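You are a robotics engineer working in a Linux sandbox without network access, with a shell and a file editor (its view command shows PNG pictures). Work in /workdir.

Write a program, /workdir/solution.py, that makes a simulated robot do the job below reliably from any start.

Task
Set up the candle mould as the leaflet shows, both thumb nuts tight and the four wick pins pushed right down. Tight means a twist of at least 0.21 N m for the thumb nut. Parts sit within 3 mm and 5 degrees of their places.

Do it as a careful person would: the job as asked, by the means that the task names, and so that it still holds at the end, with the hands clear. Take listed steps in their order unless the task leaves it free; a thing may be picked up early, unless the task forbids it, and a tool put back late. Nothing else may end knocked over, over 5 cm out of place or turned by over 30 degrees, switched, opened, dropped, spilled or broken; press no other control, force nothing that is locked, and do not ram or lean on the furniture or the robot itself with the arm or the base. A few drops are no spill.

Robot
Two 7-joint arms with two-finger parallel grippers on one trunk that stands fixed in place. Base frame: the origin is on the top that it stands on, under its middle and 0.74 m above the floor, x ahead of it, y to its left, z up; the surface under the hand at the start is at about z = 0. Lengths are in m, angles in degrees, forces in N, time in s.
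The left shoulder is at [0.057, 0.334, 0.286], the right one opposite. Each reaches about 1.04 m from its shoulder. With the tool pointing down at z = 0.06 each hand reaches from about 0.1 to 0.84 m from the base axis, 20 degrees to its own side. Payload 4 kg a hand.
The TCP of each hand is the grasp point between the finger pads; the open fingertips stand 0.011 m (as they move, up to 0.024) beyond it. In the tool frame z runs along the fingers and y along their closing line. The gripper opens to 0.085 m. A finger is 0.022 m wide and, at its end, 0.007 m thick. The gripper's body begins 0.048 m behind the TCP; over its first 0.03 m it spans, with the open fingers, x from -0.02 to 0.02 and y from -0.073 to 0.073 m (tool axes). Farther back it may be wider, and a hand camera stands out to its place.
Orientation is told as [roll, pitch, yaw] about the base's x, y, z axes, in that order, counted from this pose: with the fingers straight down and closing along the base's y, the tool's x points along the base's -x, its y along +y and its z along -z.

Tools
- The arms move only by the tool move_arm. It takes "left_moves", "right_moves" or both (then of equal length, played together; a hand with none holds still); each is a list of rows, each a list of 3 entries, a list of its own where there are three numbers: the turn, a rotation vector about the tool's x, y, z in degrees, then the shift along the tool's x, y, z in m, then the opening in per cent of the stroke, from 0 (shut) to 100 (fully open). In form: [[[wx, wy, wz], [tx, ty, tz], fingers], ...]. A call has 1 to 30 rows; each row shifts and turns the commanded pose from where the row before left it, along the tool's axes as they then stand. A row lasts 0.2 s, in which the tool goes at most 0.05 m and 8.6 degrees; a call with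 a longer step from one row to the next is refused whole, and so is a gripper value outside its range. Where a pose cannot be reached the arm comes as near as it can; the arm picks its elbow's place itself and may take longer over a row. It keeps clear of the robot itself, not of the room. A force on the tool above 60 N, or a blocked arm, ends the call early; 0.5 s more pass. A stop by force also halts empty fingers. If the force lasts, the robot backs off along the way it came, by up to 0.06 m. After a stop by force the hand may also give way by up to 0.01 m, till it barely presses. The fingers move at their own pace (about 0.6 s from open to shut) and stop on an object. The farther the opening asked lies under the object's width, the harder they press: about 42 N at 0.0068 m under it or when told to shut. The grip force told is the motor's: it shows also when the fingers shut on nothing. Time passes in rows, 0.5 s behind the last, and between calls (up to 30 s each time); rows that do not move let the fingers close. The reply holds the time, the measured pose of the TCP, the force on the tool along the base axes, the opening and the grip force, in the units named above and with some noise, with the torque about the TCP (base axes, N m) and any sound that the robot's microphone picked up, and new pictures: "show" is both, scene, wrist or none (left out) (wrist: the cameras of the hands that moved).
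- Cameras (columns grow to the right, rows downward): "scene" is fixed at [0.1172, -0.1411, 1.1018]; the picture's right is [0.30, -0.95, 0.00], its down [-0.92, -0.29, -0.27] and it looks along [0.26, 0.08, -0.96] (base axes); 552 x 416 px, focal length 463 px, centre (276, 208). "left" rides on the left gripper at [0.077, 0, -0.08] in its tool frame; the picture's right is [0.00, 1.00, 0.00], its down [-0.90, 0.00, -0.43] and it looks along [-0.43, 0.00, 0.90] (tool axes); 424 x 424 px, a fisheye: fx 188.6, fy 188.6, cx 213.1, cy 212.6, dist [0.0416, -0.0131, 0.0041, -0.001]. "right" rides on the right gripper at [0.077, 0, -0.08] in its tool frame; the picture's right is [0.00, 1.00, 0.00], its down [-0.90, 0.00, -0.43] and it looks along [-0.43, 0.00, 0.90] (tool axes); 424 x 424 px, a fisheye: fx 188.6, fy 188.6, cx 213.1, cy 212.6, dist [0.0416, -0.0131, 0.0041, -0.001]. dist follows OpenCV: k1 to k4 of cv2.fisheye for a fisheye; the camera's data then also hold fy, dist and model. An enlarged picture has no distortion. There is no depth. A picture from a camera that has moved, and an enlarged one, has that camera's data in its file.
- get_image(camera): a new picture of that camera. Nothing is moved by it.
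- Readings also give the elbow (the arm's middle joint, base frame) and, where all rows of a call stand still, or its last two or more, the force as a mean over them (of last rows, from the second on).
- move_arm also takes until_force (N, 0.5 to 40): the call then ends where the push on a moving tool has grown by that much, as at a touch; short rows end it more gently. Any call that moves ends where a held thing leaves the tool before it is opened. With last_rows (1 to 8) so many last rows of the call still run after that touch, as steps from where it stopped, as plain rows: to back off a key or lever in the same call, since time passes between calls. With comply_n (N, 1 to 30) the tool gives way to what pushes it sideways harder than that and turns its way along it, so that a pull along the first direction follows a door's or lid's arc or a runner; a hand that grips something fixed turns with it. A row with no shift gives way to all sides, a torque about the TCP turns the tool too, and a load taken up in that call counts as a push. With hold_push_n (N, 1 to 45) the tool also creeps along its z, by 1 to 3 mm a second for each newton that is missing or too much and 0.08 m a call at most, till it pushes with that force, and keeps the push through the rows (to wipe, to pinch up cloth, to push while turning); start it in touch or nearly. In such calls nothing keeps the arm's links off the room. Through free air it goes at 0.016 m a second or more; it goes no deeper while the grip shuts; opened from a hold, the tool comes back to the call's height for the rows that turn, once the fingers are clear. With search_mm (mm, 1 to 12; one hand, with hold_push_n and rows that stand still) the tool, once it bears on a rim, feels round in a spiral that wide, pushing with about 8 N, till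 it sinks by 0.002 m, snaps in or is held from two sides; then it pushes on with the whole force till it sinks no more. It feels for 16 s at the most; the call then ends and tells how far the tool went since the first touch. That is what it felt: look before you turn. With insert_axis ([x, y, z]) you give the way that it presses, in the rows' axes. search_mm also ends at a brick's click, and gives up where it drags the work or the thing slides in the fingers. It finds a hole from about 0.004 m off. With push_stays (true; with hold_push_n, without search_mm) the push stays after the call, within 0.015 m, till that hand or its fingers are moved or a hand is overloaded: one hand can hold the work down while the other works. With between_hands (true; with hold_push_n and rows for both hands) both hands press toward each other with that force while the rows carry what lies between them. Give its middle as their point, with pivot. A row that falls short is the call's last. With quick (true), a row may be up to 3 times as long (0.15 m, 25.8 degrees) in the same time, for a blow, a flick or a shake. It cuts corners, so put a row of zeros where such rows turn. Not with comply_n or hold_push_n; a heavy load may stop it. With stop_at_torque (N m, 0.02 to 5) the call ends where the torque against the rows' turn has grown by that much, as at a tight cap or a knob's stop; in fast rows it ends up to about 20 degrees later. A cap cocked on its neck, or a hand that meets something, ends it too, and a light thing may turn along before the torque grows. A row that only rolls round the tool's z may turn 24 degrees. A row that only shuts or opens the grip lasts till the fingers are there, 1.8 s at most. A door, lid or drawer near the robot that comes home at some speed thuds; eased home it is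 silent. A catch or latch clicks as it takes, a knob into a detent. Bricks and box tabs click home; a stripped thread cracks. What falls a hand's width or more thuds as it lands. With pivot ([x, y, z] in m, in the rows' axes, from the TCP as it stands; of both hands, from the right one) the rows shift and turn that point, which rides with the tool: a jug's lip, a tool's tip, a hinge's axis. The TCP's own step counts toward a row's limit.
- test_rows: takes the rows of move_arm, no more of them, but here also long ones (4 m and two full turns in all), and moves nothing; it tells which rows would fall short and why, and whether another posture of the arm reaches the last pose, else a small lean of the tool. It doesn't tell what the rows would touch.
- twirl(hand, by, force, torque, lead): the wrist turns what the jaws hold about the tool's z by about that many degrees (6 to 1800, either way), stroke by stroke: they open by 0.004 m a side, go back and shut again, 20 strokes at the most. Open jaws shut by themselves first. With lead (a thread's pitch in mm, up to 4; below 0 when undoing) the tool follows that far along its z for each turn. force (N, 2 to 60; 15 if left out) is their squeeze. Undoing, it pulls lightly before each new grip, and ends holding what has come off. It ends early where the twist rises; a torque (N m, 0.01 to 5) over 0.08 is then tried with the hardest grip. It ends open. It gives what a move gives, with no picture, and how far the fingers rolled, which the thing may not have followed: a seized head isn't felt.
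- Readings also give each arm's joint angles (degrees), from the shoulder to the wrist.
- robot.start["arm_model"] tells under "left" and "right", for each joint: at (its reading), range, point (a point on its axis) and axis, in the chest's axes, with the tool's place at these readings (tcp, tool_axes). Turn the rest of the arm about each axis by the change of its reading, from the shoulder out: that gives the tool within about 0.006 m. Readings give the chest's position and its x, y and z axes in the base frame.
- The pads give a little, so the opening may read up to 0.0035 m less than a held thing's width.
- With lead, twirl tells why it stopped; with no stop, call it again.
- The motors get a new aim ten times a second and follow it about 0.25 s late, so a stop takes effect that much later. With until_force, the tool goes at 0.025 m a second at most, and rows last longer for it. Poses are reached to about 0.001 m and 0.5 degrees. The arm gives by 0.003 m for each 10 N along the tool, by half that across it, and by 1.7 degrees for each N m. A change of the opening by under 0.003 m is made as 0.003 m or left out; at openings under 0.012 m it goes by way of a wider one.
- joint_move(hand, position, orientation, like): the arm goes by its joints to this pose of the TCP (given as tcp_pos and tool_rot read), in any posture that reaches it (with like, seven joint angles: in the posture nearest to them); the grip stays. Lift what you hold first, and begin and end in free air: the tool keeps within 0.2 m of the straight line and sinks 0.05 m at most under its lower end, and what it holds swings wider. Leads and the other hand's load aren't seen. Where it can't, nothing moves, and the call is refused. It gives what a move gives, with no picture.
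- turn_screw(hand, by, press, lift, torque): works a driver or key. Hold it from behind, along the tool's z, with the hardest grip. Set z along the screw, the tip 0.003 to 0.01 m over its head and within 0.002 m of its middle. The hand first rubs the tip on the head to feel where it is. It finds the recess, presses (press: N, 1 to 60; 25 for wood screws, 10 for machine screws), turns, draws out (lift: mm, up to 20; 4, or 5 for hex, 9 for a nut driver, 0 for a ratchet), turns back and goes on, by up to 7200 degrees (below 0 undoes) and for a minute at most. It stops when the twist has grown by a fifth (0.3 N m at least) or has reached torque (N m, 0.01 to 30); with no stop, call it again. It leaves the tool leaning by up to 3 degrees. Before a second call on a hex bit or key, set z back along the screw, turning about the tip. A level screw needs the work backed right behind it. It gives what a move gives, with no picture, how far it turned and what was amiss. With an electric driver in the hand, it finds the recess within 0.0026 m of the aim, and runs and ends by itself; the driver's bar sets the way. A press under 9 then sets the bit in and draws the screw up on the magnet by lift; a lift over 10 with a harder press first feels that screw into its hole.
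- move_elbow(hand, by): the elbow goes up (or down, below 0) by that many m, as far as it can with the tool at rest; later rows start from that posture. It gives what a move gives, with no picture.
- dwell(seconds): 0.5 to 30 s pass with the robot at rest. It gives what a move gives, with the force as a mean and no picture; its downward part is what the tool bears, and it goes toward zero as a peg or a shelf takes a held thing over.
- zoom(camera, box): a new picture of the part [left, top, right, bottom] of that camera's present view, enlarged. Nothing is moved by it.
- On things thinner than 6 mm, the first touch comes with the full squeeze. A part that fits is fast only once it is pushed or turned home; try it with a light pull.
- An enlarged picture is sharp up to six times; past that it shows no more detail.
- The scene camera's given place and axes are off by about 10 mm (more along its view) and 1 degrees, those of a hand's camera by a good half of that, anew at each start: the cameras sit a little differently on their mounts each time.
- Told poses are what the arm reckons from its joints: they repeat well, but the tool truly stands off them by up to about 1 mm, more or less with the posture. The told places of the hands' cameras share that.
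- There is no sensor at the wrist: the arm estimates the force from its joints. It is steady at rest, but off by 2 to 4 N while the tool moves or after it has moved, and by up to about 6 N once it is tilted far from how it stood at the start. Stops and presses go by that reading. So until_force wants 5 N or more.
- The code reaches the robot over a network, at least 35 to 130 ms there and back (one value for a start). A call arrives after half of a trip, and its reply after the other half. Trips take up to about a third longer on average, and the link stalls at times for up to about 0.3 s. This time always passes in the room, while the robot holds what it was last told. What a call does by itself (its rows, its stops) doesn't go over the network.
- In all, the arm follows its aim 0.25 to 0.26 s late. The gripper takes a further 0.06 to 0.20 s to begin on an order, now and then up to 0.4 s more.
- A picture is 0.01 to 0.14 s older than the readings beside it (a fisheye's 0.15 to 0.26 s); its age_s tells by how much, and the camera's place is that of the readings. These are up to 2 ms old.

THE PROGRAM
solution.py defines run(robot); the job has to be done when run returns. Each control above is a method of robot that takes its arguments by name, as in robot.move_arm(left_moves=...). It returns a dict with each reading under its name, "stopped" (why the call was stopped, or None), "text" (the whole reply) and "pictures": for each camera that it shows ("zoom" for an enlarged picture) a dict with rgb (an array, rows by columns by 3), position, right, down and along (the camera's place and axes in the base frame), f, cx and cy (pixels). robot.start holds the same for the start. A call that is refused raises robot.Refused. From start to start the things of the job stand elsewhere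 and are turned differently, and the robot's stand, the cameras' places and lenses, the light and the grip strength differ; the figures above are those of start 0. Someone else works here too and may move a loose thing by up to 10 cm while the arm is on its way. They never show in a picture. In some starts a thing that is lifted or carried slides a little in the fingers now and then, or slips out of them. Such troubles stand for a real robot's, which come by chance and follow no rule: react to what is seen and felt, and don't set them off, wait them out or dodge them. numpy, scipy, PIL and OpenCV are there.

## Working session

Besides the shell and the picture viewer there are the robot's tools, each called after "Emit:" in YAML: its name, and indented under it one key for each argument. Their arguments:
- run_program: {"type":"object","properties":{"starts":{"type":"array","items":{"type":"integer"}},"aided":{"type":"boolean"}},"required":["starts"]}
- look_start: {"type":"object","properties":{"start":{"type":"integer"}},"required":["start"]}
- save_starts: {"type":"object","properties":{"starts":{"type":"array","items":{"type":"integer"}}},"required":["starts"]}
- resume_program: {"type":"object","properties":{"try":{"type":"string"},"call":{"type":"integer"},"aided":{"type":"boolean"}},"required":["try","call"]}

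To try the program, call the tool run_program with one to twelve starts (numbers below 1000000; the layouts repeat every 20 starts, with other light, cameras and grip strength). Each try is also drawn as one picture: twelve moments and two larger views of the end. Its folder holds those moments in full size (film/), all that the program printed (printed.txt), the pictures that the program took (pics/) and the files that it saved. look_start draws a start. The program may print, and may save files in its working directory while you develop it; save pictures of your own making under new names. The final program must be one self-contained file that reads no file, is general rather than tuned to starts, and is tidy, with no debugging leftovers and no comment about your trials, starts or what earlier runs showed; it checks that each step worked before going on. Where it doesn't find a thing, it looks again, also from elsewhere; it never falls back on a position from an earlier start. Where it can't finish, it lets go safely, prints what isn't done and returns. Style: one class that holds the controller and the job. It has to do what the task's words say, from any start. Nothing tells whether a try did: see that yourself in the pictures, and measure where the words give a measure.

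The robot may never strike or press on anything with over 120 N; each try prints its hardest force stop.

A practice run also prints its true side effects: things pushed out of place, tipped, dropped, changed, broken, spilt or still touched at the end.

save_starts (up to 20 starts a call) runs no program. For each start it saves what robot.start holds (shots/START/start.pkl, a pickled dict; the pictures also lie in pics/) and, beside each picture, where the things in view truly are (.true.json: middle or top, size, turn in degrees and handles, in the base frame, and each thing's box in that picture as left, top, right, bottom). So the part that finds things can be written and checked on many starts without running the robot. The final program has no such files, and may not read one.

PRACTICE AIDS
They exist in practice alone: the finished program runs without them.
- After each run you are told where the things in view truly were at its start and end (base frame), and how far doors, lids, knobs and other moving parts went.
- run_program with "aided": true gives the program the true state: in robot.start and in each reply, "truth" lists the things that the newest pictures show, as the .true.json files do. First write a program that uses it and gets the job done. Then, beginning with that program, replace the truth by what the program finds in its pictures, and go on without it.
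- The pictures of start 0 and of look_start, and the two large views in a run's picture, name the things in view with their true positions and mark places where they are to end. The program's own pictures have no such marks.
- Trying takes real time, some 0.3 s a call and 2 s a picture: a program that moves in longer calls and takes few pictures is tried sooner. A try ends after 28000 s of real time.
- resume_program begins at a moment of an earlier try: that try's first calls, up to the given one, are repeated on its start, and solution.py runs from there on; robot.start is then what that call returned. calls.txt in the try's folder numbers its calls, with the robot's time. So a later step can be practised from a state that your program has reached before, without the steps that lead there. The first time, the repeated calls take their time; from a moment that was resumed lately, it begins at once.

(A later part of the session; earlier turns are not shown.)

```bash
cd /workdir && ls && wc -l src/*.py dev/*.py
```

```text
build.sh
dev
pics
runs
shots
solution.py
src
start0
t_truth.py
v
   424 src/a_vision.py
    37 src/b1_map.py
   335 src/b2_survey.py
   438 src/c_control.py
   685 src/d_job.py
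    35 dev/ba.py
    74 dev/ctl0.py
    91 dev/d_explore.py
    36 dev/ex1.py
    22 dev/ex2.py
    46 dev/ex3.py
    65 dev/lib0.py
    31 dev/live.py
    72 dev/mock.py
    13 dev/mont.py
    50 dev/off.py
    22 dev/stats.py
     7 dev/sv.py
    20 dev/t1.py
    15 dev/t10.py
     7 dev/t11.py
    12 dev/t12.py
    10 dev/t13.py
    18 dev/t14.py
    26 dev/t15.py
    20 dev/t16.py
    15 dev/t17.py
    16 dev/t18.py
    20 dev/t19.py
    51 dev/t2.py
    62 dev/t20.py
     7 dev/t21.py
    16 dev/t22.py
    17 dev/t23.py
    33 dev/t24.py
    25 dev/t25.py
    29 dev/t3.py
    25 dev/t4.py
    11 dev/t5.py
    11 dev/t6.py
    10 dev/t7.py
    10 dev/t7b.py
    11 dev/t8.py
    14 dev/t9.py
   146 dev/tail.py
   150 dev/vis.py
    19 dev/x_drop.py
     1 dev/x_fast.py
    42 dev/x_nut.py
  3352 total
```

```bash
cd /workdir && cat src/a_vision.py
```

```text
"""Sets up the candle mould: plugs, tubes, plate, spacers, bar, thumb nuts, wick pins.

Parts are found in the hand cameras' pictures and measured by fitting their edges.
Every move is planned against a height map of the table. Poses are 4 x 4 matrices
in metres; the shapes of the parts and of the hand are given in millimetres.
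"""
from contextlib import contextmanager, suppress
from functools import lru_cache
from itertools import product
from types import SimpleNamespace as Bag

import cv2
import numpy as np
from numpy.linalg import inv, norm
from scipy.spatial import cKDTree
from scipy.spatial.transform import Rotation

MM = 0.001
DEG = np.pi / 180
UNITS = np.repeat([MM, DEG], 3)


# ---------------------------------------------------------------- geometry

def turn(vector):
    return Rotation.from_rotvec(vector).as_matrix()


def twist(rotation):
    return Rotation.from_matrix(rotation[:3, :3]).as_rotvec()


def frame(rotation=np.eye(3), place=(0, 0, 0)):
    pose = np.eye(4)
    pose[:3, :3], pose[:3, 3] = rotation, place
    return pose


def shift(x=0.0, y=0.0, z=0.0):
    return frame(place=(x, y, z))


def spin(yaw=0.0, tilt=0.0, roll=0.0):
    return frame(Rotation.from_euler('xyz', [roll, tilt, yaw], degrees=True).as_matrix())


def apply(pose, points):
    return np.asarray(points) @ pose[:3, :3].T + pose[:3, 3]


def unit(vectors):
    return vectors / (norm(vectors, axis=-1, keepdims=True) + 1e-12)


def lean(pose):
    """Angle between the pose's z axis and the vertical, in degrees."""
    return float(np.arccos(np.clip(pose[2, 2], -1, 1)) / DEG)


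def heading(pose):
    """Turn of the pose's x axis about the vertical, in degrees."""
    return np.arctan2(pose[1, 0], pose[0, 0]) / DEG


def apart(one, other):
    """Level distance between two poses."""
    return norm(one[:2, 3] - other[:2, 3])


def at_height(pose, z):
    return shift(z=z - pose[2, 3]) @ pose


DOWN = frame(np.diag([-1.0, 1.0, -1.0]))


# ------------------------------------------------------------------ shapes

def segment(start, end):
    """Points along a straight edge, each with the edge's direction."""
    start, end = np.array(start, float), np.array(end, float)
    count = max(2, int(norm(end - start) / 1.5))
    points = start + np.outer((np.arange(count) + 0.5) / count, end - start)
    return np.hstack([points, np.tile(unit(end - start), (count, 1))])


def circle(x, z, radius):
    angle = np.linspace(0, 2 * np.pi, int(20 + 4 * radius), endpoint=False)
    cos, sin = np.cos(angle), np.sin(angle)
    return np.column_stack([x + radius * cos, radius * sin, z + 0 * cos, -sin, cos, 0 * cos])


def shape(box=None, lathe=None, holes=(), lines=(), faint=()):
    """A box or a turned body (rows of height and radius) with turned holes along x.

    The body's edges at the faint heights show in a picture only where they are its outline.
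    """
    form = Bag(lathe=None, faint=faint, holes=[(x, np.array(rows, float)) for x, rows in holes])
    edges = [segment(*line) for line in lines]
    edges += [circle(x, z, r) for x, rows in holes for z, r in rows]
    if lathe:
        form.lathe = np.array(lathe, float)
        edges += [circle(0, z, r) for z, r in lathe if z not in faint]
        box = (2 * form.lathe[:, 1].max(),) * 2 + (lathe[-1][0],)
    elif box:
        ring = [(x * box[0] / 2, y * box[1] / 2) for x, y in ((-1, -1), (1, -1), (1, 1), (-1, 1))]
        for here, before in zip(ring, ring[-1:] + ring):
            edges += [segment(here + (z,), before + (z,)) for z in (0, box[2])]
            edges.append(segment(here + (0,), here + (box[2],)))
    form.size = np.array(box or (0, 0, 0), float)
    form.bounds = form.size * [[-0.5, -0.5, 0], [0.5, 0.5, 1]]
    form.edges, form.reach = edges, norm(np.vstack(edges)[:, :3], axis=1).max()
    return form


def corners(form, pose):
    box = np.stack(np.meshgrid(*form.bounds.T), -1).reshape(-1, 3)
    return apply(pose, box * MM)


def upside_down(kind):
    """The move that puts a part's top where its foot was."""
    return shift(z=SHAPES[kind].size[2] * MM) @ spin(0, 180)


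def solid(form, points):
    """Tells which points, all within the shape's bounds, lie in its material."""
    x, y, z = np.moveaxis(points, -1, 0)
    full = (z > 0.05) & (z < form.size[2] - 0.05)
    if form.lathe is not None:
        full &= np.hypot(x, y) < np.interp(z, *form.lathe.T) - 0.1
    for middle, rows in form.holes:
        full &= (np.hypot(x - middle, y) > np.interp(z, *rows.T) + 0.1) | (z < rows[0, 0])
    return full


def pierce(bounds, pose, points, eye):
    """Where the rays from the points to the eye enter and leave each box."""
    back = inv(pose)
    start = apply(back, points) / MM
    ray = apply(back, eye) / MM - start
    reach, ray = norm(ray, axis=1), unit(ray) + 1e-9
    steps = (bounds[..., None, :] - start) / ray
    near = np.maximum(steps.min(-3).max(-1), 0.4)
    far = np.minimum(steps.max(-3).min(-1), reach)
    return start, ray, near, far


def hides(form, pose, points, eye):
    start, ray, near, far = pierce(form.bounds, pose, points, eye)
    hit = far > near
    steps = near[hit, None] + np.outer((far - near)[hit], np.linspace(0, 1, 32) ** 1.5)
    hit[hit] = solid(form, start[hit, None] + ray[hit, None] * steps[..., None]).any(1)
    return hit


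def silhouette(form, eye):
    """The side lines and faint edges of a turned body as seen from the eye (in the shape's frame)."""
    if form.lathe is None:
        return []
    lines, runs = [], np.diff(form.lathe, axis=0, prepend=0)
    for (z0, r0), (z1, r1), before, after in zip(form.lathe, form.lathe[1:], runs, runs[1:]):
        ratio = (r0 + (r1 - r0) * (eye[2] - z0) / (z1 - z0)) / (norm(eye[:2]) + 1e-9)
        if z1 - z0 > 2 and abs(ratio) < 0.95:
            for angle in np.arctan2(eye[1], eye[0]) + np.arccos(ratio) * np.array([-1, 1]):
                cos, sin = np.cos(angle), np.sin(angle)
                lines.append(segment((r0 * cos, r0 * sin, z0), (r1 * cos, r1 * sin, z1)))
        if z0 in form.faint:
            ring = circle(0, z0, r0)
            facing = [(ring[:, :2] @ eye[:2] / r0 - r0) * up - (eye[2] - z0) * out for up, out in (before, after)]
            lines.append(ring[np.prod(facing, axis=0) < 0])
    return lines


CELLS = (-90, -30, 30, 90)
RODS = (-137.5, 137.5)
LONG = ('plate', 'bar')
REVERSIBLE = ('tube', 'spacer')
PIN_HEAD = 0.1455
SHAPES = {
    'base': shape((320, 85, 20), holes=[(x, [(12, 20.5), (18, 20.5), (20, 22.4)]) for x in CELLS]),
    'rod': shape(lathe=[(0, 4), (145.3, 4), (146.5, 2.9)]),
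    'plug': shape(lathe=[(0, 18.8), (1.2, 20), (14, 20), (14.01, 16.5), (21.8, 16.7), (26, 14.3)],
                  faint=(0, 1.2, 21.8), holes=[(0, [(0, 2.1), (13, 1.8), (26, 12.2)])]),
    'tube': shape(lathe=[(0, 20), (90, 20)], holes=[(0, [(0, 17), (89.2, 17)])]),
    'plate': shape((305, 54, 13), holes=[(x, [(7.7, 15.8), (13, 20.9)]) for x in CELLS]
                   + [(x, [(11, 4.4), (13, 6.35)]) for x in RODS]),
    'spacer': shape(lathe=[(0, 10), (20, 10)], holes=[(0, [(19, 4.5), (20, 5.5)])]),
    'bar': shape((305, 20, 10), holes=[(x, [(6.5, 1.9), (10, 5.25)]) for x in CELLS]
                 + [(x, [(8, 4.5), (10, 6.5)]) for x in RODS]),
    'nut': shape(lathe=[(0, 8), (4, 8), (4.01, 15), (16, 15)], holes=[(0, [(4, 4.2), (16, 4.2)])]),
    'pin': shape(lathe=[(0, 1.5), (136, 1.5), (136.01, 6.8), (154.5, 6.8)]),
}


# ---------------------------------------------------------------- the hand

def fingertip(width):
    """How far the fingertips stand beyond the TCP at this opening (mm)."""
    return np.sqrt(57.5 ** 2 - (width / 2 - 5.6) ** 2) - 33


def finger_pads(width):
    """The edges of the finger pads that the hand's own camera sees."""
    end = fingertip(width) + 0.4
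    root = end - 37.4
    lines = []
    for side in (-1, 1):
        face, seam, back = (side * (width / 2 + depth) for depth in (0.05, 1.6, 6.68))
        lines += [((11, y, root + 1), (11, y, end - 6)) for y in (face, seam, back)]
        lines += [((-11, face, root + 1), (-11, face, end - 6)), ((11, seam, root), (11, back, root)),
                  ((10, face, root), (-10, face, root)), ((5, face, end), (-5, face, end))]
    return shape(lines=lines)


def finger_boxes(width):
    """Boxes round the fingers, their links and the front of the gripper's body."""
    end, half = fingertip(width), width / 2
    rows = [(11, half, half + 7, end - 38, end), (11.5, half + 7, half + 13, end - 38, end - 6)]
    levels = np.linspace(end - 38, -66, 5)
    outer = np.linspace(half + 32, 62 + width / 7, 5)
    inner = np.linspace(half, 0, 5)
    rows += [(19.5, inner[k + 1], outer[k + 1], levels[k + 1], levels[k]) for k in range(4)]
    rows += [(19.5, 0, outer[-1], -95, -66), (20, 0, 38, -80, -48)]
    return np.array([[[-x, min(side * a, side * b), z0], [x, max(side * a, side * b), z1]]
                     for x, a, b, z0, z1 in rows for side in (-1, 1)])


@lru_cache(maxsize=32)
def hand_points(width):
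    """Points on the hand's outside, in metres in the tool frame."""
    others = [[[-55, -19, -120], [-30, 19, -79]], [[30, -20, -125], [99, 20, -79]],
              [[-45, -46, -165], [80, 46, -138]]]
    points = []
    for low, high in list(finger_boxes(width)) + others:
        axes = [np.linspace(a, b, int((b - a) / 5) + 2) for a, b in zip(low, high)]
        grid = np.stack(np.meshgrid(*axes), -1).reshape(-1, 3)
        points.append(grid[((grid == low) | (grid == high)).any(1)])
    for z in np.arange(-80, -360, -8):
        radius = np.interp(-z, [80, 100, 165, 170, 280, 300], [30, 38, 38, 46, 46, 52])
        points += [circle(0, z, r)[::4, :3] for r in (radius, radius - 6)]
    return np.vstack(points) * MM


# ------------------------------------------------------------------ vision

def camera_pose(picture):
    left, _, right = np.linalg.svd(np.column_stack([picture['right'], picture['down'], picture['along']]))
    return frame(left @ right, picture['position'])


def make_view(picture, pose):
    """A picture, taken from this pose, with its colour gradients and their noise."""
    smooth = cv2.GaussianBlur(picture['rgb'].astype(np.float32), (0, 0), 1.0)
    gx, gy = (cv2.Sobel(smooth, cv2.CV_32F, *order, scale=16) for order in ((1, 0), (0, 1)))
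    noise = max(32.0, float(np.median(np.sqrt((gx ** 2 + gy ** 2).sum(2)))))
    return Bag(pose=pose, f=picture['f'], centre=np.array([picture['cx'], picture['cy']]) - 0.5, dist=None,
               rgb=np.uint8(smooth), gx=np.int16(gx), gy=np.int16(gy), noise=noise)


def project(view, points):
    ray = (points - view.pose[:3, 3]) @ view.pose[:3, :3]
    if view.dist is None:
        return view.centre + view.f * ray[..., :2] / np.maximum(ray[..., 2:], 1e-4)
    angle = np.arctan2(norm(ray[..., :2], axis=-1), ray[..., 2])
    radius = view.f * angle * np.polyval([*view.dist[::-1], 1], angle ** 2)
    return view.centre + unit(ray[..., :2]) * radius[..., None]


def sample(image, pixels):
    flat = pixels.reshape(-1, 2).astype(np.float32)
    table = np.pad(flat, ((0, 512 - len(flat) % 512), (0, 0))).reshape(-1, 512, 2)
    values = cv2.remap(image, table, None, cv2.INTER_LINEAR).reshape((-1,) + image.shape[2:])
    return values[:len(flat)].reshape(pixels.shape[:-1] + image.shape[2:])


def in_sight(view, points, screens=()):
    """Tells which points lie in the picture and are hidden by neither hand nor screens."""
    eye, pixels = view.pose[:3, 3], project(view, points)
    seen = ((pixels > 3) & (pixels < np.array(view.rgb.shape[1::-1]) - 4)).all(1)
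    if view.boxes is not None:
        _, _, near, far = pierce(view.boxes, view.tool, points[seen], eye)
        seen[seen] = (far < near).all(0)
    for form, pose in screens:
        seen[seen] = ~hides(form, pose, points[seen], eye)
    return seen


def sight(view, parts, pivot, screens=()):
    """The edge points that the parts should show in the view; a fit moves them about pivot."""
    eye, rows = view.pose[:3, 3], []
    for form, pose in parts:
        for edge in form.edges + silhouette(form, apply(inv(pose), eye) / MM):
            rows.append(np.column_stack([apply(pose, edge[:, :3] * MM), edge[:, 3:] @ pose[:3, :3].T,
                                         np.full(len(edge), len(rows))]))
    rows = np.vstack(rows)
    cells = np.column_stack([project(view, rows[:, :3]) // 4, rows[:, 6]])
    rows = rows[np.unique(cells, axis=0, return_index=True)[1]]
    rows = rows[abs((unit(eye - rows[:, :3]) * rows[:, 3:6]).sum(1)) < 0.98]
    rows = rows[in_sight(view, rows[:, :3], [*parts, *screens])]
    back = inv(pivot)
    found = Bag(view=view, pivot=pivot, points=apply(back, rows[:, :3]), along=rows[:, 3:6] @ back[:3, :3].T)
    if len(rows) > 8:
        pixels, normal, _ = edge_pixels(found, np.eye(4))
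        near = cKDTree(pixels).query(pixels, 8)[1]
        gap = abs(((pixels[near] - pixels[:, None]) * normal[:, None]).sum(2))
        parallel = abs((normal[near] * normal[:, None]).sum(2)) > 0.9
        close = norm(pixels[near] - pixels[:, None], axis=2) < 8
        clear = ~(close & parallel & (gap < 3) & (rows[near, 6] != rows[:, None, 6])).any(1)
        found.points, found.along = found.points[clear], found.along[clear]
    return found


def edge_pixels(seen, change):
    """Pixels, edge normals and the pixels' derivatives by a further shift and turn."""
    pose = seen.pivot @ change
    points = apply(pose, seen.points)
    pixels = project(seen.view, points)
    by_shift = np.stack([(project(seen.view, points + 1e-5 * axis) - pixels) / 1e-5
                         for axis in pose[:3, :3].T], -1)
    along = unit(np.einsum('nij,nj->ni', by_shift, seen.along))
    slope = np.concatenate([by_shift, np.cross(seen.points[:, None], by_shift)], -1)
    return pixels, along[:, ::-1] * [-1, 1], slope


def find_edges(view, pixels, normal, reach):
    """Offset along each normal to the likeliest edge within reach, and its weight."""
    half = int(np.ceil(reach)) + 1
    steps = np.arange(-half, half + 1.0)
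    along = normal[:, ::-1] * [1, -1]
    probes = (pixels[:, None, None] + steps[:, None, None] * normal[:, None, None]
              + np.array([[-1.5], [0], [1.5]]) * along[:, None, None])
    gx, gy = sample(view.gx, probes).mean(2), sample(view.gy, probes).mean(2)
    across, lengthwise = (norm(gx * way[:, None, :1] + gy * way[:, None, 1:], axis=2)
                          for way in (normal, along))
    before, here, after = across[:, :-2], across[:, 1:-1], across[:, 2:]
    peak = (here >= before) & (here > after) & (here > 1.6 * view.noise) & (here > 2 * lengthwise[:, 1:-1])
    best = (peak * np.sqrt(here) * np.exp(-2 * (steps[1:-1] / half) ** 2)).argmax(1)
    before, here, after, peak = (a[np.arange(len(best)), best] for a in (before, here, after, peak))
    fine = np.clip(0.5 * (before - after) / (before - 2 * here + after - 1e-9), -0.5, 0.5)
    return steps[1:-1][best] + fine, peak * here ** 2 / (here ** 2 + (3 * view.noise) ** 2)


def edge_field(view, blur):
    """The directions of the picture's sharp edges as double-angle vectors of length 0 to 1."""
    gx, gy = (g - cv2.GaussianBlur(g, (0, 0), 5) for g in (np.float32(view.gx), np.float32(view.gy)))
    xx, yy, xy = (np.einsum('ijk,ijk->ij', a, b) for a, b in ((gx, gx), (gy, gy), (gx, gy)))
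    energy = cv2.dilate(xx + yy, np.ones((5, 5))) + (2 * view.noise) ** 2
    return cv2.GaussianBlur(np.dstack([(xx - yy) / energy, 2 * xy / energy]), (0, 0), blur)


def search(sights, spans, steps):
    """Tries a grid of shifts and turns; returns the one whose edges agree best."""
    axes = [np.arange(-round(span / step), round(span / step) + 1) * step for span, step in zip(spans, steps)]
    grid = np.stack(np.meshgrid(*axes), -1).reshape(-1, 6).astype(np.float32)
    score = -1e-3 * norm(grid / steps, axis=1)
    for seen in sights:
        if len(seen.points):
            pixels, normal, slope = (np.float32(a[::len(a) // 160 + 1]) for a in edge_pixels(seen, np.eye(4)))
            blur = max(0.5, 0.5 * np.median(abs(slope[..., :3]).max((1, 2))) * steps[0])
            probes = pixels + (grid @ slope.reshape(-1, 6).T).reshape(len(grid), -1, 2)
            doubled = np.column_stack([normal[:, 0] ** 2 - normal[:, 1] ** 2, 2 * normal.prod(1)])
            score += sample(edge_field(seen.view, blur), probes).reshape(len(grid), -1) @ doubled.ravel()
    best = grid[score.argmax()]
    return frame(turn(best[3:]), best[:3])


def fit(sights, sigmas, offset=np.eye(4), reaches=(1.5, 1.0, 0.6, 0.6)):
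    """Robust fit of the edges. The pivot already lies by offset from where it was expected."""
    sights = [seen for seen in sights if len(seen.points)]
    change, prior = np.eye(4), np.asarray(sigmas, float) ** -2
    if not sights:
        return Bag(change=change, match=0.0, count=0)
    for reach in reaches:
        rows = []
        for seen in sights:
            pixels, normal, slope = edge_pixels(seen, change)
            span = max(2.0, reach * MM * np.median(norm(slope[..., :3], axis=2)))
            rows.append(np.column_stack([np.einsum('ni,nij->nj', normal, slope),
                                         *find_edges(seen.view, pixels, normal, span),
                                         np.full(len(pixels), span / 4)]))
        rows = np.vstack(rows)
        slope, (gap, weight, scale) = rows[:, :6], rows[:, 6:].T
        moved = np.concatenate([(offset @ change)[:3, 3], twist(offset @ change)])
        step = np.zeros(6)
        for widen in (3, 2, 1, 1, 1, 1):
            trust = weight / (1 + ((gap - slope @ step) / (scale * widen)) ** 2) / 4
            step = np.linalg.solve(slope.T @ (slope * trust[:, None]) + np.diag(prior),
                                   slope.T @ (trust * gap) - prior * moved)
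        change = change @ frame(turn(step[3:]), step[:3])
    good = (weight > 0) & (abs(gap - slope @ step) < 2 * scale)
    return Bag(change=change, match=good.mean(), count=int(good.sum()))


def measure(views, parts, pivot, sigmas, spans=None, screens=()):
    """Where the rigid group of parts, given in the pivot's frame, really is.

    sigmas and spans hold three shifts in mm and three turns in degrees along the pivot's axes.
    """
    def sights(pose):
        return [sight(view, [(form, pose @ place) for form, place in parts], pose, screens) for view in views]

    offset = np.eye(4)
    if spans is not None:
        size = max(max(norm(place[:3, 3]) / MM, form.reach) for form, place in parts)
        steps = max(1.0, max(spans[:3]) / 14) * np.array([1, 1, 2] + [1 / max(size, 20) / DEG] * 3)
        while (2 * np.rint(spans / steps) + 1).prod() > 30000:
            steps *= 1.1
        offset = search(sights(pivot), np.array(spans) * UNITS, steps * UNITS)
    result = fit(sights(pivot @ offset), np.array(sigmas) * UNITS, offset)
    result.pose = pivot @ offset @ result.change
    return result


def pin_swing(view, head):
    """By how many degrees a held pin has swung about its head, told from where its shaft is seen to end."""
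    angles = np.linspace(-14, 14, 141)
    tips = np.array([apply(head @ spin(0, angle), (0, 0, -PIN_HEAD)) for angle in angles])
    outward = np.argsort(norm(project(view, tips) - project(view, head[:3, 3]), axis=1))
    across = np.outer((-2.8, -0.8, 0, 0.8, 2.8), head[:3, 1] * MM)
    strip = cv2.blur(sample(np.float32(view.rgb), project(view, tips[outward, None] + across)), (1, 3))
    ridge = norm(strip[:, 1:-1, None] - strip[:, None, [0, -1]], axis=3).min(2).max(1) * 128 / view.noise
    end = np.cumsum(np.clip(ridge / 3.5 - 1, -1, 0.12)).argmax()
    return angles[outward[end]] if end > 5 else 0.0
```

```bash
cd /workdir && cat src/b1_map.py src/b2_survey.py
```

```text
# ------------------------------------------------------------- the workplace

MAP_CORNER, MAP_STEP, MAP_SIZE = np.array([-0.45, -1.0]), 0.002, (750, 1050)


def map_cells(points):
    """Row and column of the height map under each point."""
    cells = np.rint((points[..., :2] - MAP_CORNER) / MAP_STEP).astype(int)
    return np.clip(cells, 0, np.array(MAP_SIZE) - 1)


def raise_map(heights, points, top):
    """Raises the map to top within the points' outline."""
    cells = map_cells(points)
    low, high = cells.min(0), cells.max(0) + 1
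    mask = np.zeros(high - low, np.uint8)
    cv2.fillConvexPoly(mask, cv2.convexHull((cells - low)[:, ::-1].astype(np.int32)), 1)
    patch = heights[low[0]:high[0], low[1]:high[1]]
    np.maximum(patch, mask * np.float32(top), out=patch)


def body_points(form, pose):
    """Points along a shape's edges."""
    return apply(pose, np.vstack(form.edges)[::2, :3] * MM)


def widen(heights, margin):
    """The map with every obstacle grown by margin (mm), or shrunk if that is below 0."""
    size = 2 * round(abs(margin) * MM / MAP_STEP) + 1
    disc = np.uint8(np.hypot(*np.indices((size, size)) - size // 2) <= size // 2 + 0.3)
    return (cv2.dilate if margin > 0 else cv2.erode)(heights, disc)


def is_clear(heights, points):
    return bool((points[:, 2] > heights[tuple(map_cells(points).T)] - MM / 2).all())


# -------------------------------------------------------------- the survey

# What marks a part from above: a colour, the height at which it shows, the size of the patch that
# has it (length and width, or inner and outer radius) and the height of its foot, all in mm; then
# the patch's full contrast with its border.
LOOKS = {
    'base': Bag(colour='dark', height=20, face=(320, 85), foot=0, full=0.3),
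    'plate': Bag(colour='blue', height=20, face=(305, 54), foot=7, full=0.14),
    'bar': Bag(colour='yellow', height=20, face=(305, 20), foot=12, full=0.14),
    'pin': Bag(colour='dark', height=154, face=(0, 6), foot=6, full=0.45),
    'tube': Bag(colour='dark', height=90, face=(0, 15), foot=0, full=0.9),
    'plug': Bag(colour='red', height=18, face=(0, 19), foot=0, full=0.18),
    'nut': Bag(colour='yellow', height=15, face=(0, 14), foot=0, full=0.14),
    'spacer': Bag(colour='light', height=20, face=(5, 10), foot=0, full=0.4),
}
LEAST_TINTS = {'plug': 0.12, 'spacer': 0.13, 'nut': 0.1, 'pin': 0.56}
MAP_POINTS = np.dstack([*(np.indices(MAP_SIZE) * MAP_STEP + MAP_CORNER[:, None, None]), np.zeros(MAP_SIZE)])
BALL = unit(np.delete(np.indices((3, 3, 3)).reshape(3, -1).T - 1.0, 13, axis=0))


def fill_outline(mask, pixels):
    cv2.fillConvexPoly(mask, cv2.convexHull(np.rint(pixels).astype(np.int32)), 1)


def map_pixels(view):
    """Where each cell of the map lies in the picture."""
    return cv2.resize(np.float32(project(view, MAP_POINTS[2::5, 2::5])), MAP_SIZE[::-1])


def around(pose, radius):
    """The cells of the map within radius (m) of the pose."""
    return np.hypot(MAP_POINTS[..., 0] - pose[0, 3], MAP_POINTS[..., 1] - pose[1, 3]) < radius


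def tints(rgb):
    """How much of each colour the pixels have; they are given as shares of the table's colour."""
    red, green, blue = np.moveaxis(rgb, -1, 0)
    total = red + green + blue + 0.1
    light = np.log(total / 3)
    return dict(red=(red - 2 * green + blue) / total, yellow=(green - blue) / total,
                blue=(blue - red) / total, light=light, dark=-light)


def make_chart(whole, tiles, limbs):
    """All that the camera sees from one place past its hand and the limbs, laid out on the map."""
    hidden = np.zeros(whole.rgb.shape[:2], np.uint8)
    for box in whole.boxes:
        fill_outline(hidden, project(whole, corners(Bag(bounds=box), whole.tool)))
    for centre in limbs:
        if apply(inv(whole.pose), centre)[2] > 0.06:
            fill_outline(hidden, project(whole, centre + BALL * 0.05))
    pixels = map_pixels(whole)
    seen = (sample(cv2.dilate(hidden, np.ones((7, 7))), pixels) == 0) \
        & (norm(pixels - whole.centre, axis=2) < 0.98 * whole.centre.min())
    rgb = sample(np.float32(whole.rgb), pixels)
    rgb /= np.median(rgb[seen & around(whole.pose, 0.4)], axis=0)
    for tile in sorted(tiles, key=lambda tile: tile.f):
        pixels = map_pixels(tile)
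        inside = seen & ((pixels > 1) & (pixels < len(tile.rgb) - 2)).all(2)
        if inside.any():
            patch = sample(np.float32(tile.rgb), pixels[inside])
            rgb[inside] = patch * np.median(rgb[inside] / (patch + 1), axis=0)
    return Bag(eye=whole.pose[:3, 3], whole=whole, tiles=tiles, seen=seen.astype(np.uint8), colours=tints(rgb))


def raised(chart, image, height):
    """A chart's image as it falls on the level plane at this height (m)."""
    scale = 1 - height / chart.eye[2]
    row, column = (chart.eye[:2] - MAP_CORNER) / MAP_STEP * (1 - scale)
    return cv2.warpAffine(image, np.array([[scale, 0, column], [0, scale, row]]), MAP_SIZE[::-1])


def round_candidates(charts, kind, height):
    """The places at this height (m) that best show the part's patch of colour, in two charts if possible."""
    look = LOOKS[kind]
    inner, outer = look.face
    x, y = (np.indices((23, 23)) - 11) * MAP_STEP / MM
    radius, sector = np.hypot(x, y), np.arctan2(y, x) // (np.pi / 2) % 4
    masks = [(radius >= inner) & (radius <= outer)] + [radius < inner - 1] * (inner > 0)
    masks += [(radius >= outer + 2) & (radius <= outer + 6) & (sector == k) for k in range(4)]
    scores = []
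    for chart in charts:
        image = raised(chart, chart.colours[look.colour].clip(-1, 1), height)
        face, *rest = (cv2.filter2D(image, -1, np.float32(mask / mask.sum())) for mask in masks)
        contrast = face - (np.max(rest, axis=0) + np.mean(rest, axis=0)) / 2
        seen = cv2.erode(raised(chart, chart.seen, height), np.ones((outer + 7,) * 2))
        scores.append(cv2.dilate(contrast.clip(0) * seen, np.ones((3, 3))))
    second, best = np.sort(scores, axis=0)[-2:]
    score, found = cv2.blur(0.3 * best + 0.7 * second, (3, 3)), []
    while len(found) < 12 and score.max() > look.full / 3:
        cell = np.unravel_index(score.argmax(), MAP_SIZE)
        found.append(Bag(kind=kind, pose=shift(*MAP_POINTS[cell][:2], height), contrast=score[cell]))
        cv2.circle(score, (int(cell[1]), int(cell[0])), outer + 3, 0, -1)
    return found


def long_candidates(charts, kind, height):
    """The places and turns at this height (m) that best show the part's strip of colour."""
    look, step, side = LOOKS[kind], 4 * MM, 480
    seen = [raised(chart, chart.seen, height) for chart in charts]
    images = [raised(chart, chart.colours[look.colour], height) for chart in charts]
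    count = np.sum(seen, axis=0)
    image = (np.multiply(images, seen).sum(0) / np.maximum(count, 1)).clip(0, 3 * look.full) * (count > 1)
    image = cv2.blur(np.float32(np.dstack([image, count < 2])), (3, 3))
    length, width = (int(size * MM / step) // 2 for size in look.face)
    found = []
    for yaw in range(0, 180, 2):
        grid = shift(x=0.3) @ spin(yaw) @ shift(-side * step / 2, -side * step / 2)
        to_map = np.column_stack([grid[:2, :2] * step, grid[:2, 3] - MAP_CORNER]) / MAP_STEP
        turned, unseen = cv2.split(cv2.warpAffine(image, to_map[::-1], (side, side), borderValue=(0, 1),
                                                  flags=cv2.INTER_LINEAR | cv2.WARP_INVERSE_MAP))
        flank, end = cv2.blur(turned + unseen, (2 * length + 1, 3)), cv2.blur(turned + unseen, (7, 2 * width + 1))
        border = [np.roll(flank, way * (width + 2), 0) for way in (-1, 1)]
        border += [np.roll(end, way * (length + 4), 1) for way in (-1, 1)]
        score = (cv2.blur(turned, (2 * length + 1, 2 * width + 1))
                 - (np.max(border, axis=0) + np.mean(border, axis=0)) / 2)
        score[cv2.blur(unseen, (2 * length + 1, 2 * width + 1), borderType=cv2.BORDER_REPLICATE) > 0.1] = 0
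        y, x = np.unravel_index(score.argmax(), score.shape)
        found.append(Bag(kind=kind, pose=grid @ shift(x * step, y * step), contrast=score[y, x]))
    found.sort(key=lambda thing: -thing.contrast)
    return [thing for k, thing in enumerate(found) if thing.contrast > look.full / 3
            and all(apart(thing.pose, other.pose) > 0.08 for other in found[:k])][:3]


def group(kind):
    """The shapes that make up a thing, in its own frame."""
    rods = [(SHAPES['rod'], shift(x * MM, 0, 0.02)) for x in RODS] * (kind == 'base')
    return [(SHAPES[kind], np.eye(4))] + rods


def hub(thing):
    """A level frame at the middle of where the thing is gripped."""
    middle = PIN_HEAD if thing.kind == 'pin' else SHAPES[thing.kind].size[2] / 2 * MM
    return shift(*apply(thing.pose, (0, 0, middle)))


def bodies(things):
    return [(form, thing.pose @ place) for thing in things for form, place in group(thing.kind)]


def underside(kind, pose):
    """Height of the part's lowest point."""
    form = SHAPES[kind]
    if form.lathe is None:
        return corners(form, pose)[:, 2].min()
    return pose[2, 3] + (form.lathe @ (pose[2, 2], -np.sin(lean(pose) * DEG))).min() * MM


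def confirm(charts, thing, parts, screens):
    """Fits a candidate's edges in the nearest charts; sets its pose and the evidence for it."""
    look, long = LOOKS[thing.kind], SHAPES[thing.kind].lathe is None
    thing.pose = at_height(thing.pose, look.foot * MM)
    spots = apply(at_height(thing.pose, look.height * MM), np.outer((0, -0.1, 0.1) if long else (0,), (1, 0, 0)))
    sigmas = {'plate': (8, 8, 6, 8, 2, 5), 'bar': (8, 8, 2, 1, 1, 5),
              'base': (8, 8, 0.3, 0.002, 0.002, 5)}.get(thing.kind, (5, 5, 0.3, 0.1, 0.1, 0.01))
    fits = []
    for chart in sorted(charts, key=lambda chart: norm(chart.eye - spots[0])):
        tiles = [tile for tile in chart.tiles if in_sight(tile, spots).any()]
        shown = raised(chart, chart.seen, look.height * MM)[tuple(map_cells(spots).T)].any()
        if tiles and shown and len(fits) < 3:
            tiles.sort(key=lambda tile: abs(project(tile, spots) - len(tile.rgb) / 2).max())
            found = thing
            for spans in ((28, 14, 0, 0, 0, 10), (5, 4, 0, 0, 0, 1.5)) if long else ((6, 6, 0, 0, 0, 0),):
                found = measure(tiles[:3 if long else 1], parts, found.pose, sigmas, spans, screens)
            fits.append(found)
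    fits = sorted([found for found in fits if found.count >= 8], key=lambda found: -found.match)[:2]
    fits = [found for found in fits if apart(found.pose, fits[0].pose) < 0.007]
    if fits:
        pose = frame(fits[0].pose[:3, :3], np.mean([found.pose[:3, 3] for found in fits], axis=0))
        thing.pose = shift(z=max(0, -underside(thing.kind, pose))) @ pose
    thing.match = np.mean([found.match for found in fits]) if fits else 0.0 if long else 0.5
    thing.evidence = min(1, thing.contrast / look.full) + thing.match
    return thing


def overlaps(thing, other):
    """Tells whether the thing's middle lies within the other one's outline."""
    place = apply(inv(other.pose), thing.pose[:3, 3])[:2] / MM
    return bool((abs(place) < SHAPES[other.kind].size[:2] / 2 + 4).all())


def in_rack(pin, pins):
    """Tells whether another pin stands beside this one at the rack's pitch."""
    return any(abs(apart(pin.pose, other.pose) - 0.039) < 0.006 for other in pins)


def find_things(charts, kind, count, known=()):
    """Up to count things of this kind that stand or lie as they are laid out, apart from the known ones."""
    finder = long_candidates if SHAPES[kind].lathe is None else round_candidates
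    candidates = finder(charts, kind, LOOKS[kind].height * MM)
    candidates = [confirm(charts, thing, group(kind), bodies(known)) for thing in candidates
                  if not any(overlaps(thing, other) for other in known)]
    found = []
    for thing in candidates:
        thing.askew = False
        if kind == 'pin' and not in_rack(thing, [other for other in [*candidates, *known] if other.kind == kind]):
            thing.evidence -= 0.5
    for thing in sorted(candidates, key=lambda thing: -thing.evidence):
        if thing.evidence > (1.7 if kind == 'nut' else 1.2) and not any(overlaps(thing, other) for other in found):
            found.append(thing)
    return found[:count]


def tipped(kind, slopes, step):
    """Poses of a turned part that touches the table, tipped by the slopes, at turns of step degrees."""
    poses = [spin(yaw, slope) for slope in slopes
             for yaw in range(0, 180 if kind in REVERSIBLE and slope == 90 else 360, step)]
    return [shift(z=-underside(kind, pose)) @ pose for pose in poses]


def lying_poses(kind, step):
    return tipped(kind, {'plug': (90, 112), 'pin': (87.8,)}.get(kind, (90,)), step)


def is_racked(thing):
    return thing.kind == 'pin' and not thing.askew and lean(thing.pose) < 20


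def leeway(thing):
    """By how much a turned part's height (mm), its two tilts and its turn may differ from what is known."""
    tilt = 8 if thing.askew else 2 if is_racked(thing) else 0.1
    return 5 if thing.askew else 0.3, tilt, tilt, 0.01 + 8 * np.sin(lean(thing.pose) * DEG)


def has_colour(view, thing):
    """Tells whether the view shows the part's colour where the part should be."""
    look, centre = LOOKS[thing.kind], hub(thing)[:3, 3]
    rgb = sample(view.rgb, project(view, centre + BALL * 0.6 * look.face[1] * MM)) / (np.median(view.rgb, (0, 1)) + 1)
    return np.median(tints(rgb)[look.colour]) > LEAST_TINTS.get(thing.kind, -np.inf)


def identify(view, kind, place, floor, screens):
    """The part that the view shows near this place, or None; something may bear it up to the floor's height."""
    def refine(pose, askew, *searches):
        thing = Bag(kind=kind, pose=pose, askew=askew)
        found, sigmas = Bag(pose=hub(thing)), (9, 9, *leeway(thing))
        part = inv(found.pose) @ pose
        for spans in searches:
            found = measure([view], [(SHAPES[kind], part)], found.pose, sigmas, spans and (*spans, sigmas[5]), screens)
        thing.pose, thing.count = found.pose @ part, found.count
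        # A rack hides a pin's foot, while any straight edge passes for the shaft of a lying one.
        allowance = 0.15 if is_racked(thing) else -0.1 * (kind == 'pin')
        thing.match = (found.match + allowance) * has_colour(view, thing)
        return thing

    def start(rest, height):
        return shift(*(place[:2] - hub(Bag(kind=kind, pose=rest))[:2, 3]), height) @ rest

    rests = [shift(z=LOOKS[kind].foot * MM)] + [upside_down(kind)] * (kind in ('plug', 'nut')) + lying_poses(kind, 15)
    fits = [refine(start(rest, 0), False, (28, 28, 0, 0, 0), None) for rest in rests if floor < 0.01]
    if not any(found.match > 0.75 and found.count > 40 for found in fits):
        rests += tipped(kind, (25, 55, 150), 45) * (kind in ('plug', 'nut'))
        if kind == 'pin':
            slope = np.arccos(min(max(place[2], floor + 0.007) / PIN_HEAD, 0.95)) / DEG
            rests, floor = tipped(kind, (slope,), 15), 0
        rough = [refine(start(rest, floor), True, (28, 28, 0, 0, 0)) for rest in rests]
        rough.sort(key=lambda found: -found.count * found.match)
        fits += [refine(found.pose, True, (3, 3, 10, 12, 12), None, None) for found in rough[:6]]
    fits = [found for found in fits if found.match > 0.6 and found.count > 25 and underside(kind, found.pose) > -0.004]
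    return max(fits, key=lambda found: found.count * (1.6 - 0.6 / found.match) * (1 - 0.15 * found.askew), default=None)


def triangulate(views, thing, screens):
    """Refits a part that was found in the first view alone; tells whether the others bear it out."""
    centre = hub(thing)[:3, 3]
    for spans in ((2, 2, 26, 0, 24, 0), (2, 2, 8, 0, 8, 2), None):
        ray = unit(centre - views[0].pose[:3, 3])
        side = unit(np.cross(ray, thing.pose[:3, 2]))
        pivot = frame(np.column_stack([np.cross(side, ray), side, ray]), centre)
        part = inv(pivot) @ thing.pose
        found = measure(views, [(SHAPES[thing.kind], part)], pivot, (9, 9, 9, 8, 8, 8), spans, screens)
        thing.pose, centre = found.pose @ part, found.pose[:3, 3]
    return found.match > 0.6 and underside(thing.kind, thing.pose) > -0.004


def blob_places(charts, kind, blobs):
    """For each blob of a part's size, the place in it that most looks like a fallen part of this kind."""
    seen = np.array([raised(chart, chart.seen, 0.012) for chart in charts])
    colour = sum(raised(chart, chart.colours[LOOKS[kind].colour], 0.012) * mask for chart, mask in zip(charts, seen))
    colour = cv2.blur(np.float32(colour / np.maximum(seen.sum(0), 1)), (7, 7))
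    count, labels, sizes, _ = cv2.connectedComponentsWithStats(np.uint8(blobs))
    masks = (labels == k for k in range(1, count) if 40 < sizes[k, cv2.CC_STAT_AREA] < 3000)
    return [MAP_POINTS[mask].mean(0) if kind == 'tube' else MAP_POINTS[mask][colour[mask].argmax()] for mask in masks]


LEAFLET = shape(lines=[((0, -211, 0), (0, 211, 0)), ((145, -211, 268), (145, 211, 268))]
                + [((0, y, 0), (145, y, 268)) for y in (-211, 211)])
WALL = shape(lines=[((0, -900, 0), (0, 700, 0))])


def find_furniture(charts, pins):
    """The lower edges of the leaflet, which stands beside the pin rack, and of the wall behind it."""
    places = np.array([pin.pose[:2, 3] for pin in pins])
    across = np.linalg.svd(places - places.mean(0))[2][1]
    across *= np.sign(across[0])
    leaflet = shift(*places.mean(0)) @ spin(np.arctan2(across[1], across[0]) / DEG) @ shift(0.09, 0.3)
    views = [chart.whole for chart in charts]
    fits = [Bag(pose=leaflet @ shift(y=side)) for side in (-0.1, 0, 0.1)]
    for spans in ((70, 70, 0, 0, 0, 10), (20, 20, 0, 0, 0, 2)):
        fits = [measure(views, [(LEAFLET, np.eye(4))], found.pose, (30, 30, 0.1, 0.01, 0.01, 3), spans) for found in fits]
    leaflet = max(fits, key=lambda found: found.match).pose
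    wall = leaflet @ shift(x=0.21)
    for spans in ((60, 0, 0, 0, 0, 8), (14, 0, 0, 0, 0, 1)):
        wall = measure(views, [(WALL, np.eye(4))], wall, (30, 0.1, 0.1, 0.01, 0.01, 3), spans).pose
    return leaflet, wall


def clutter_heights(charts, outlines):
    """Heights of everything that all charts show as not being bare table, but for the outlined bodies;
    and where some chart does show bare table."""
    masks = []
    for chart in charts:
        known = np.zeros(MAP_SIZE, np.uint8)
        for points in outlines:
            drop = chart.eye[2] / np.maximum(chart.eye[2] - points[:, 2:], 0.05)
            fill_outline(known, ((chart.eye + (points - chart.eye) * drop)[:, 1::-1] - MAP_CORNER[::-1]) / MAP_STEP)
        open_view = (cv2.dilate(known, np.ones((7, 7))) == 0) & (cv2.erode(chart.seen, np.ones((7, 7))) > 0)
        light = cv2.blur(chart.colours['light'], (3, 3))
        busy = cv2.morphologyEx(light, cv2.MORPH_GRADIENT, np.ones((3, 3))) > 0.14
        for colour in ('red', 'yellow', 'blue'):
            busy |= cv2.blur(chart.colours[colour], (3, 3)) > 0.07
        busy = cv2.morphologyEx(np.uint8(busy & open_view), cv2.MORPH_CLOSE, np.ones((13, 13)))
        busy = cv2.dilate(busy, np.ones((4, 4)))
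        masks.append(np.uint8(busy + 64 * (open_view & (busy == 0))))
    heights, standing, bare = np.zeros(MAP_SIZE, np.float32), None, None
    for height in np.arange(0.004, 0.29, 0.008):
        votes = np.array([raised(chart, mask, height) for chart, mask in zip(charts, masks)])
        if standing is None:
            ground = np.uint8((votes.max(0) == 1) & (votes.sum(0) > 1))
            standing, bare = cv2.morphologyEx(ground, cv2.MORPH_OPEN, np.ones((7, 7))) > 0, votes.max(0) > 1
        standing &= cv2.dilate(np.uint8(votes.max(0) == 1), np.ones((5, 5))) > 0
        heights[standing] = height + 0.004
    return heights, bare
```

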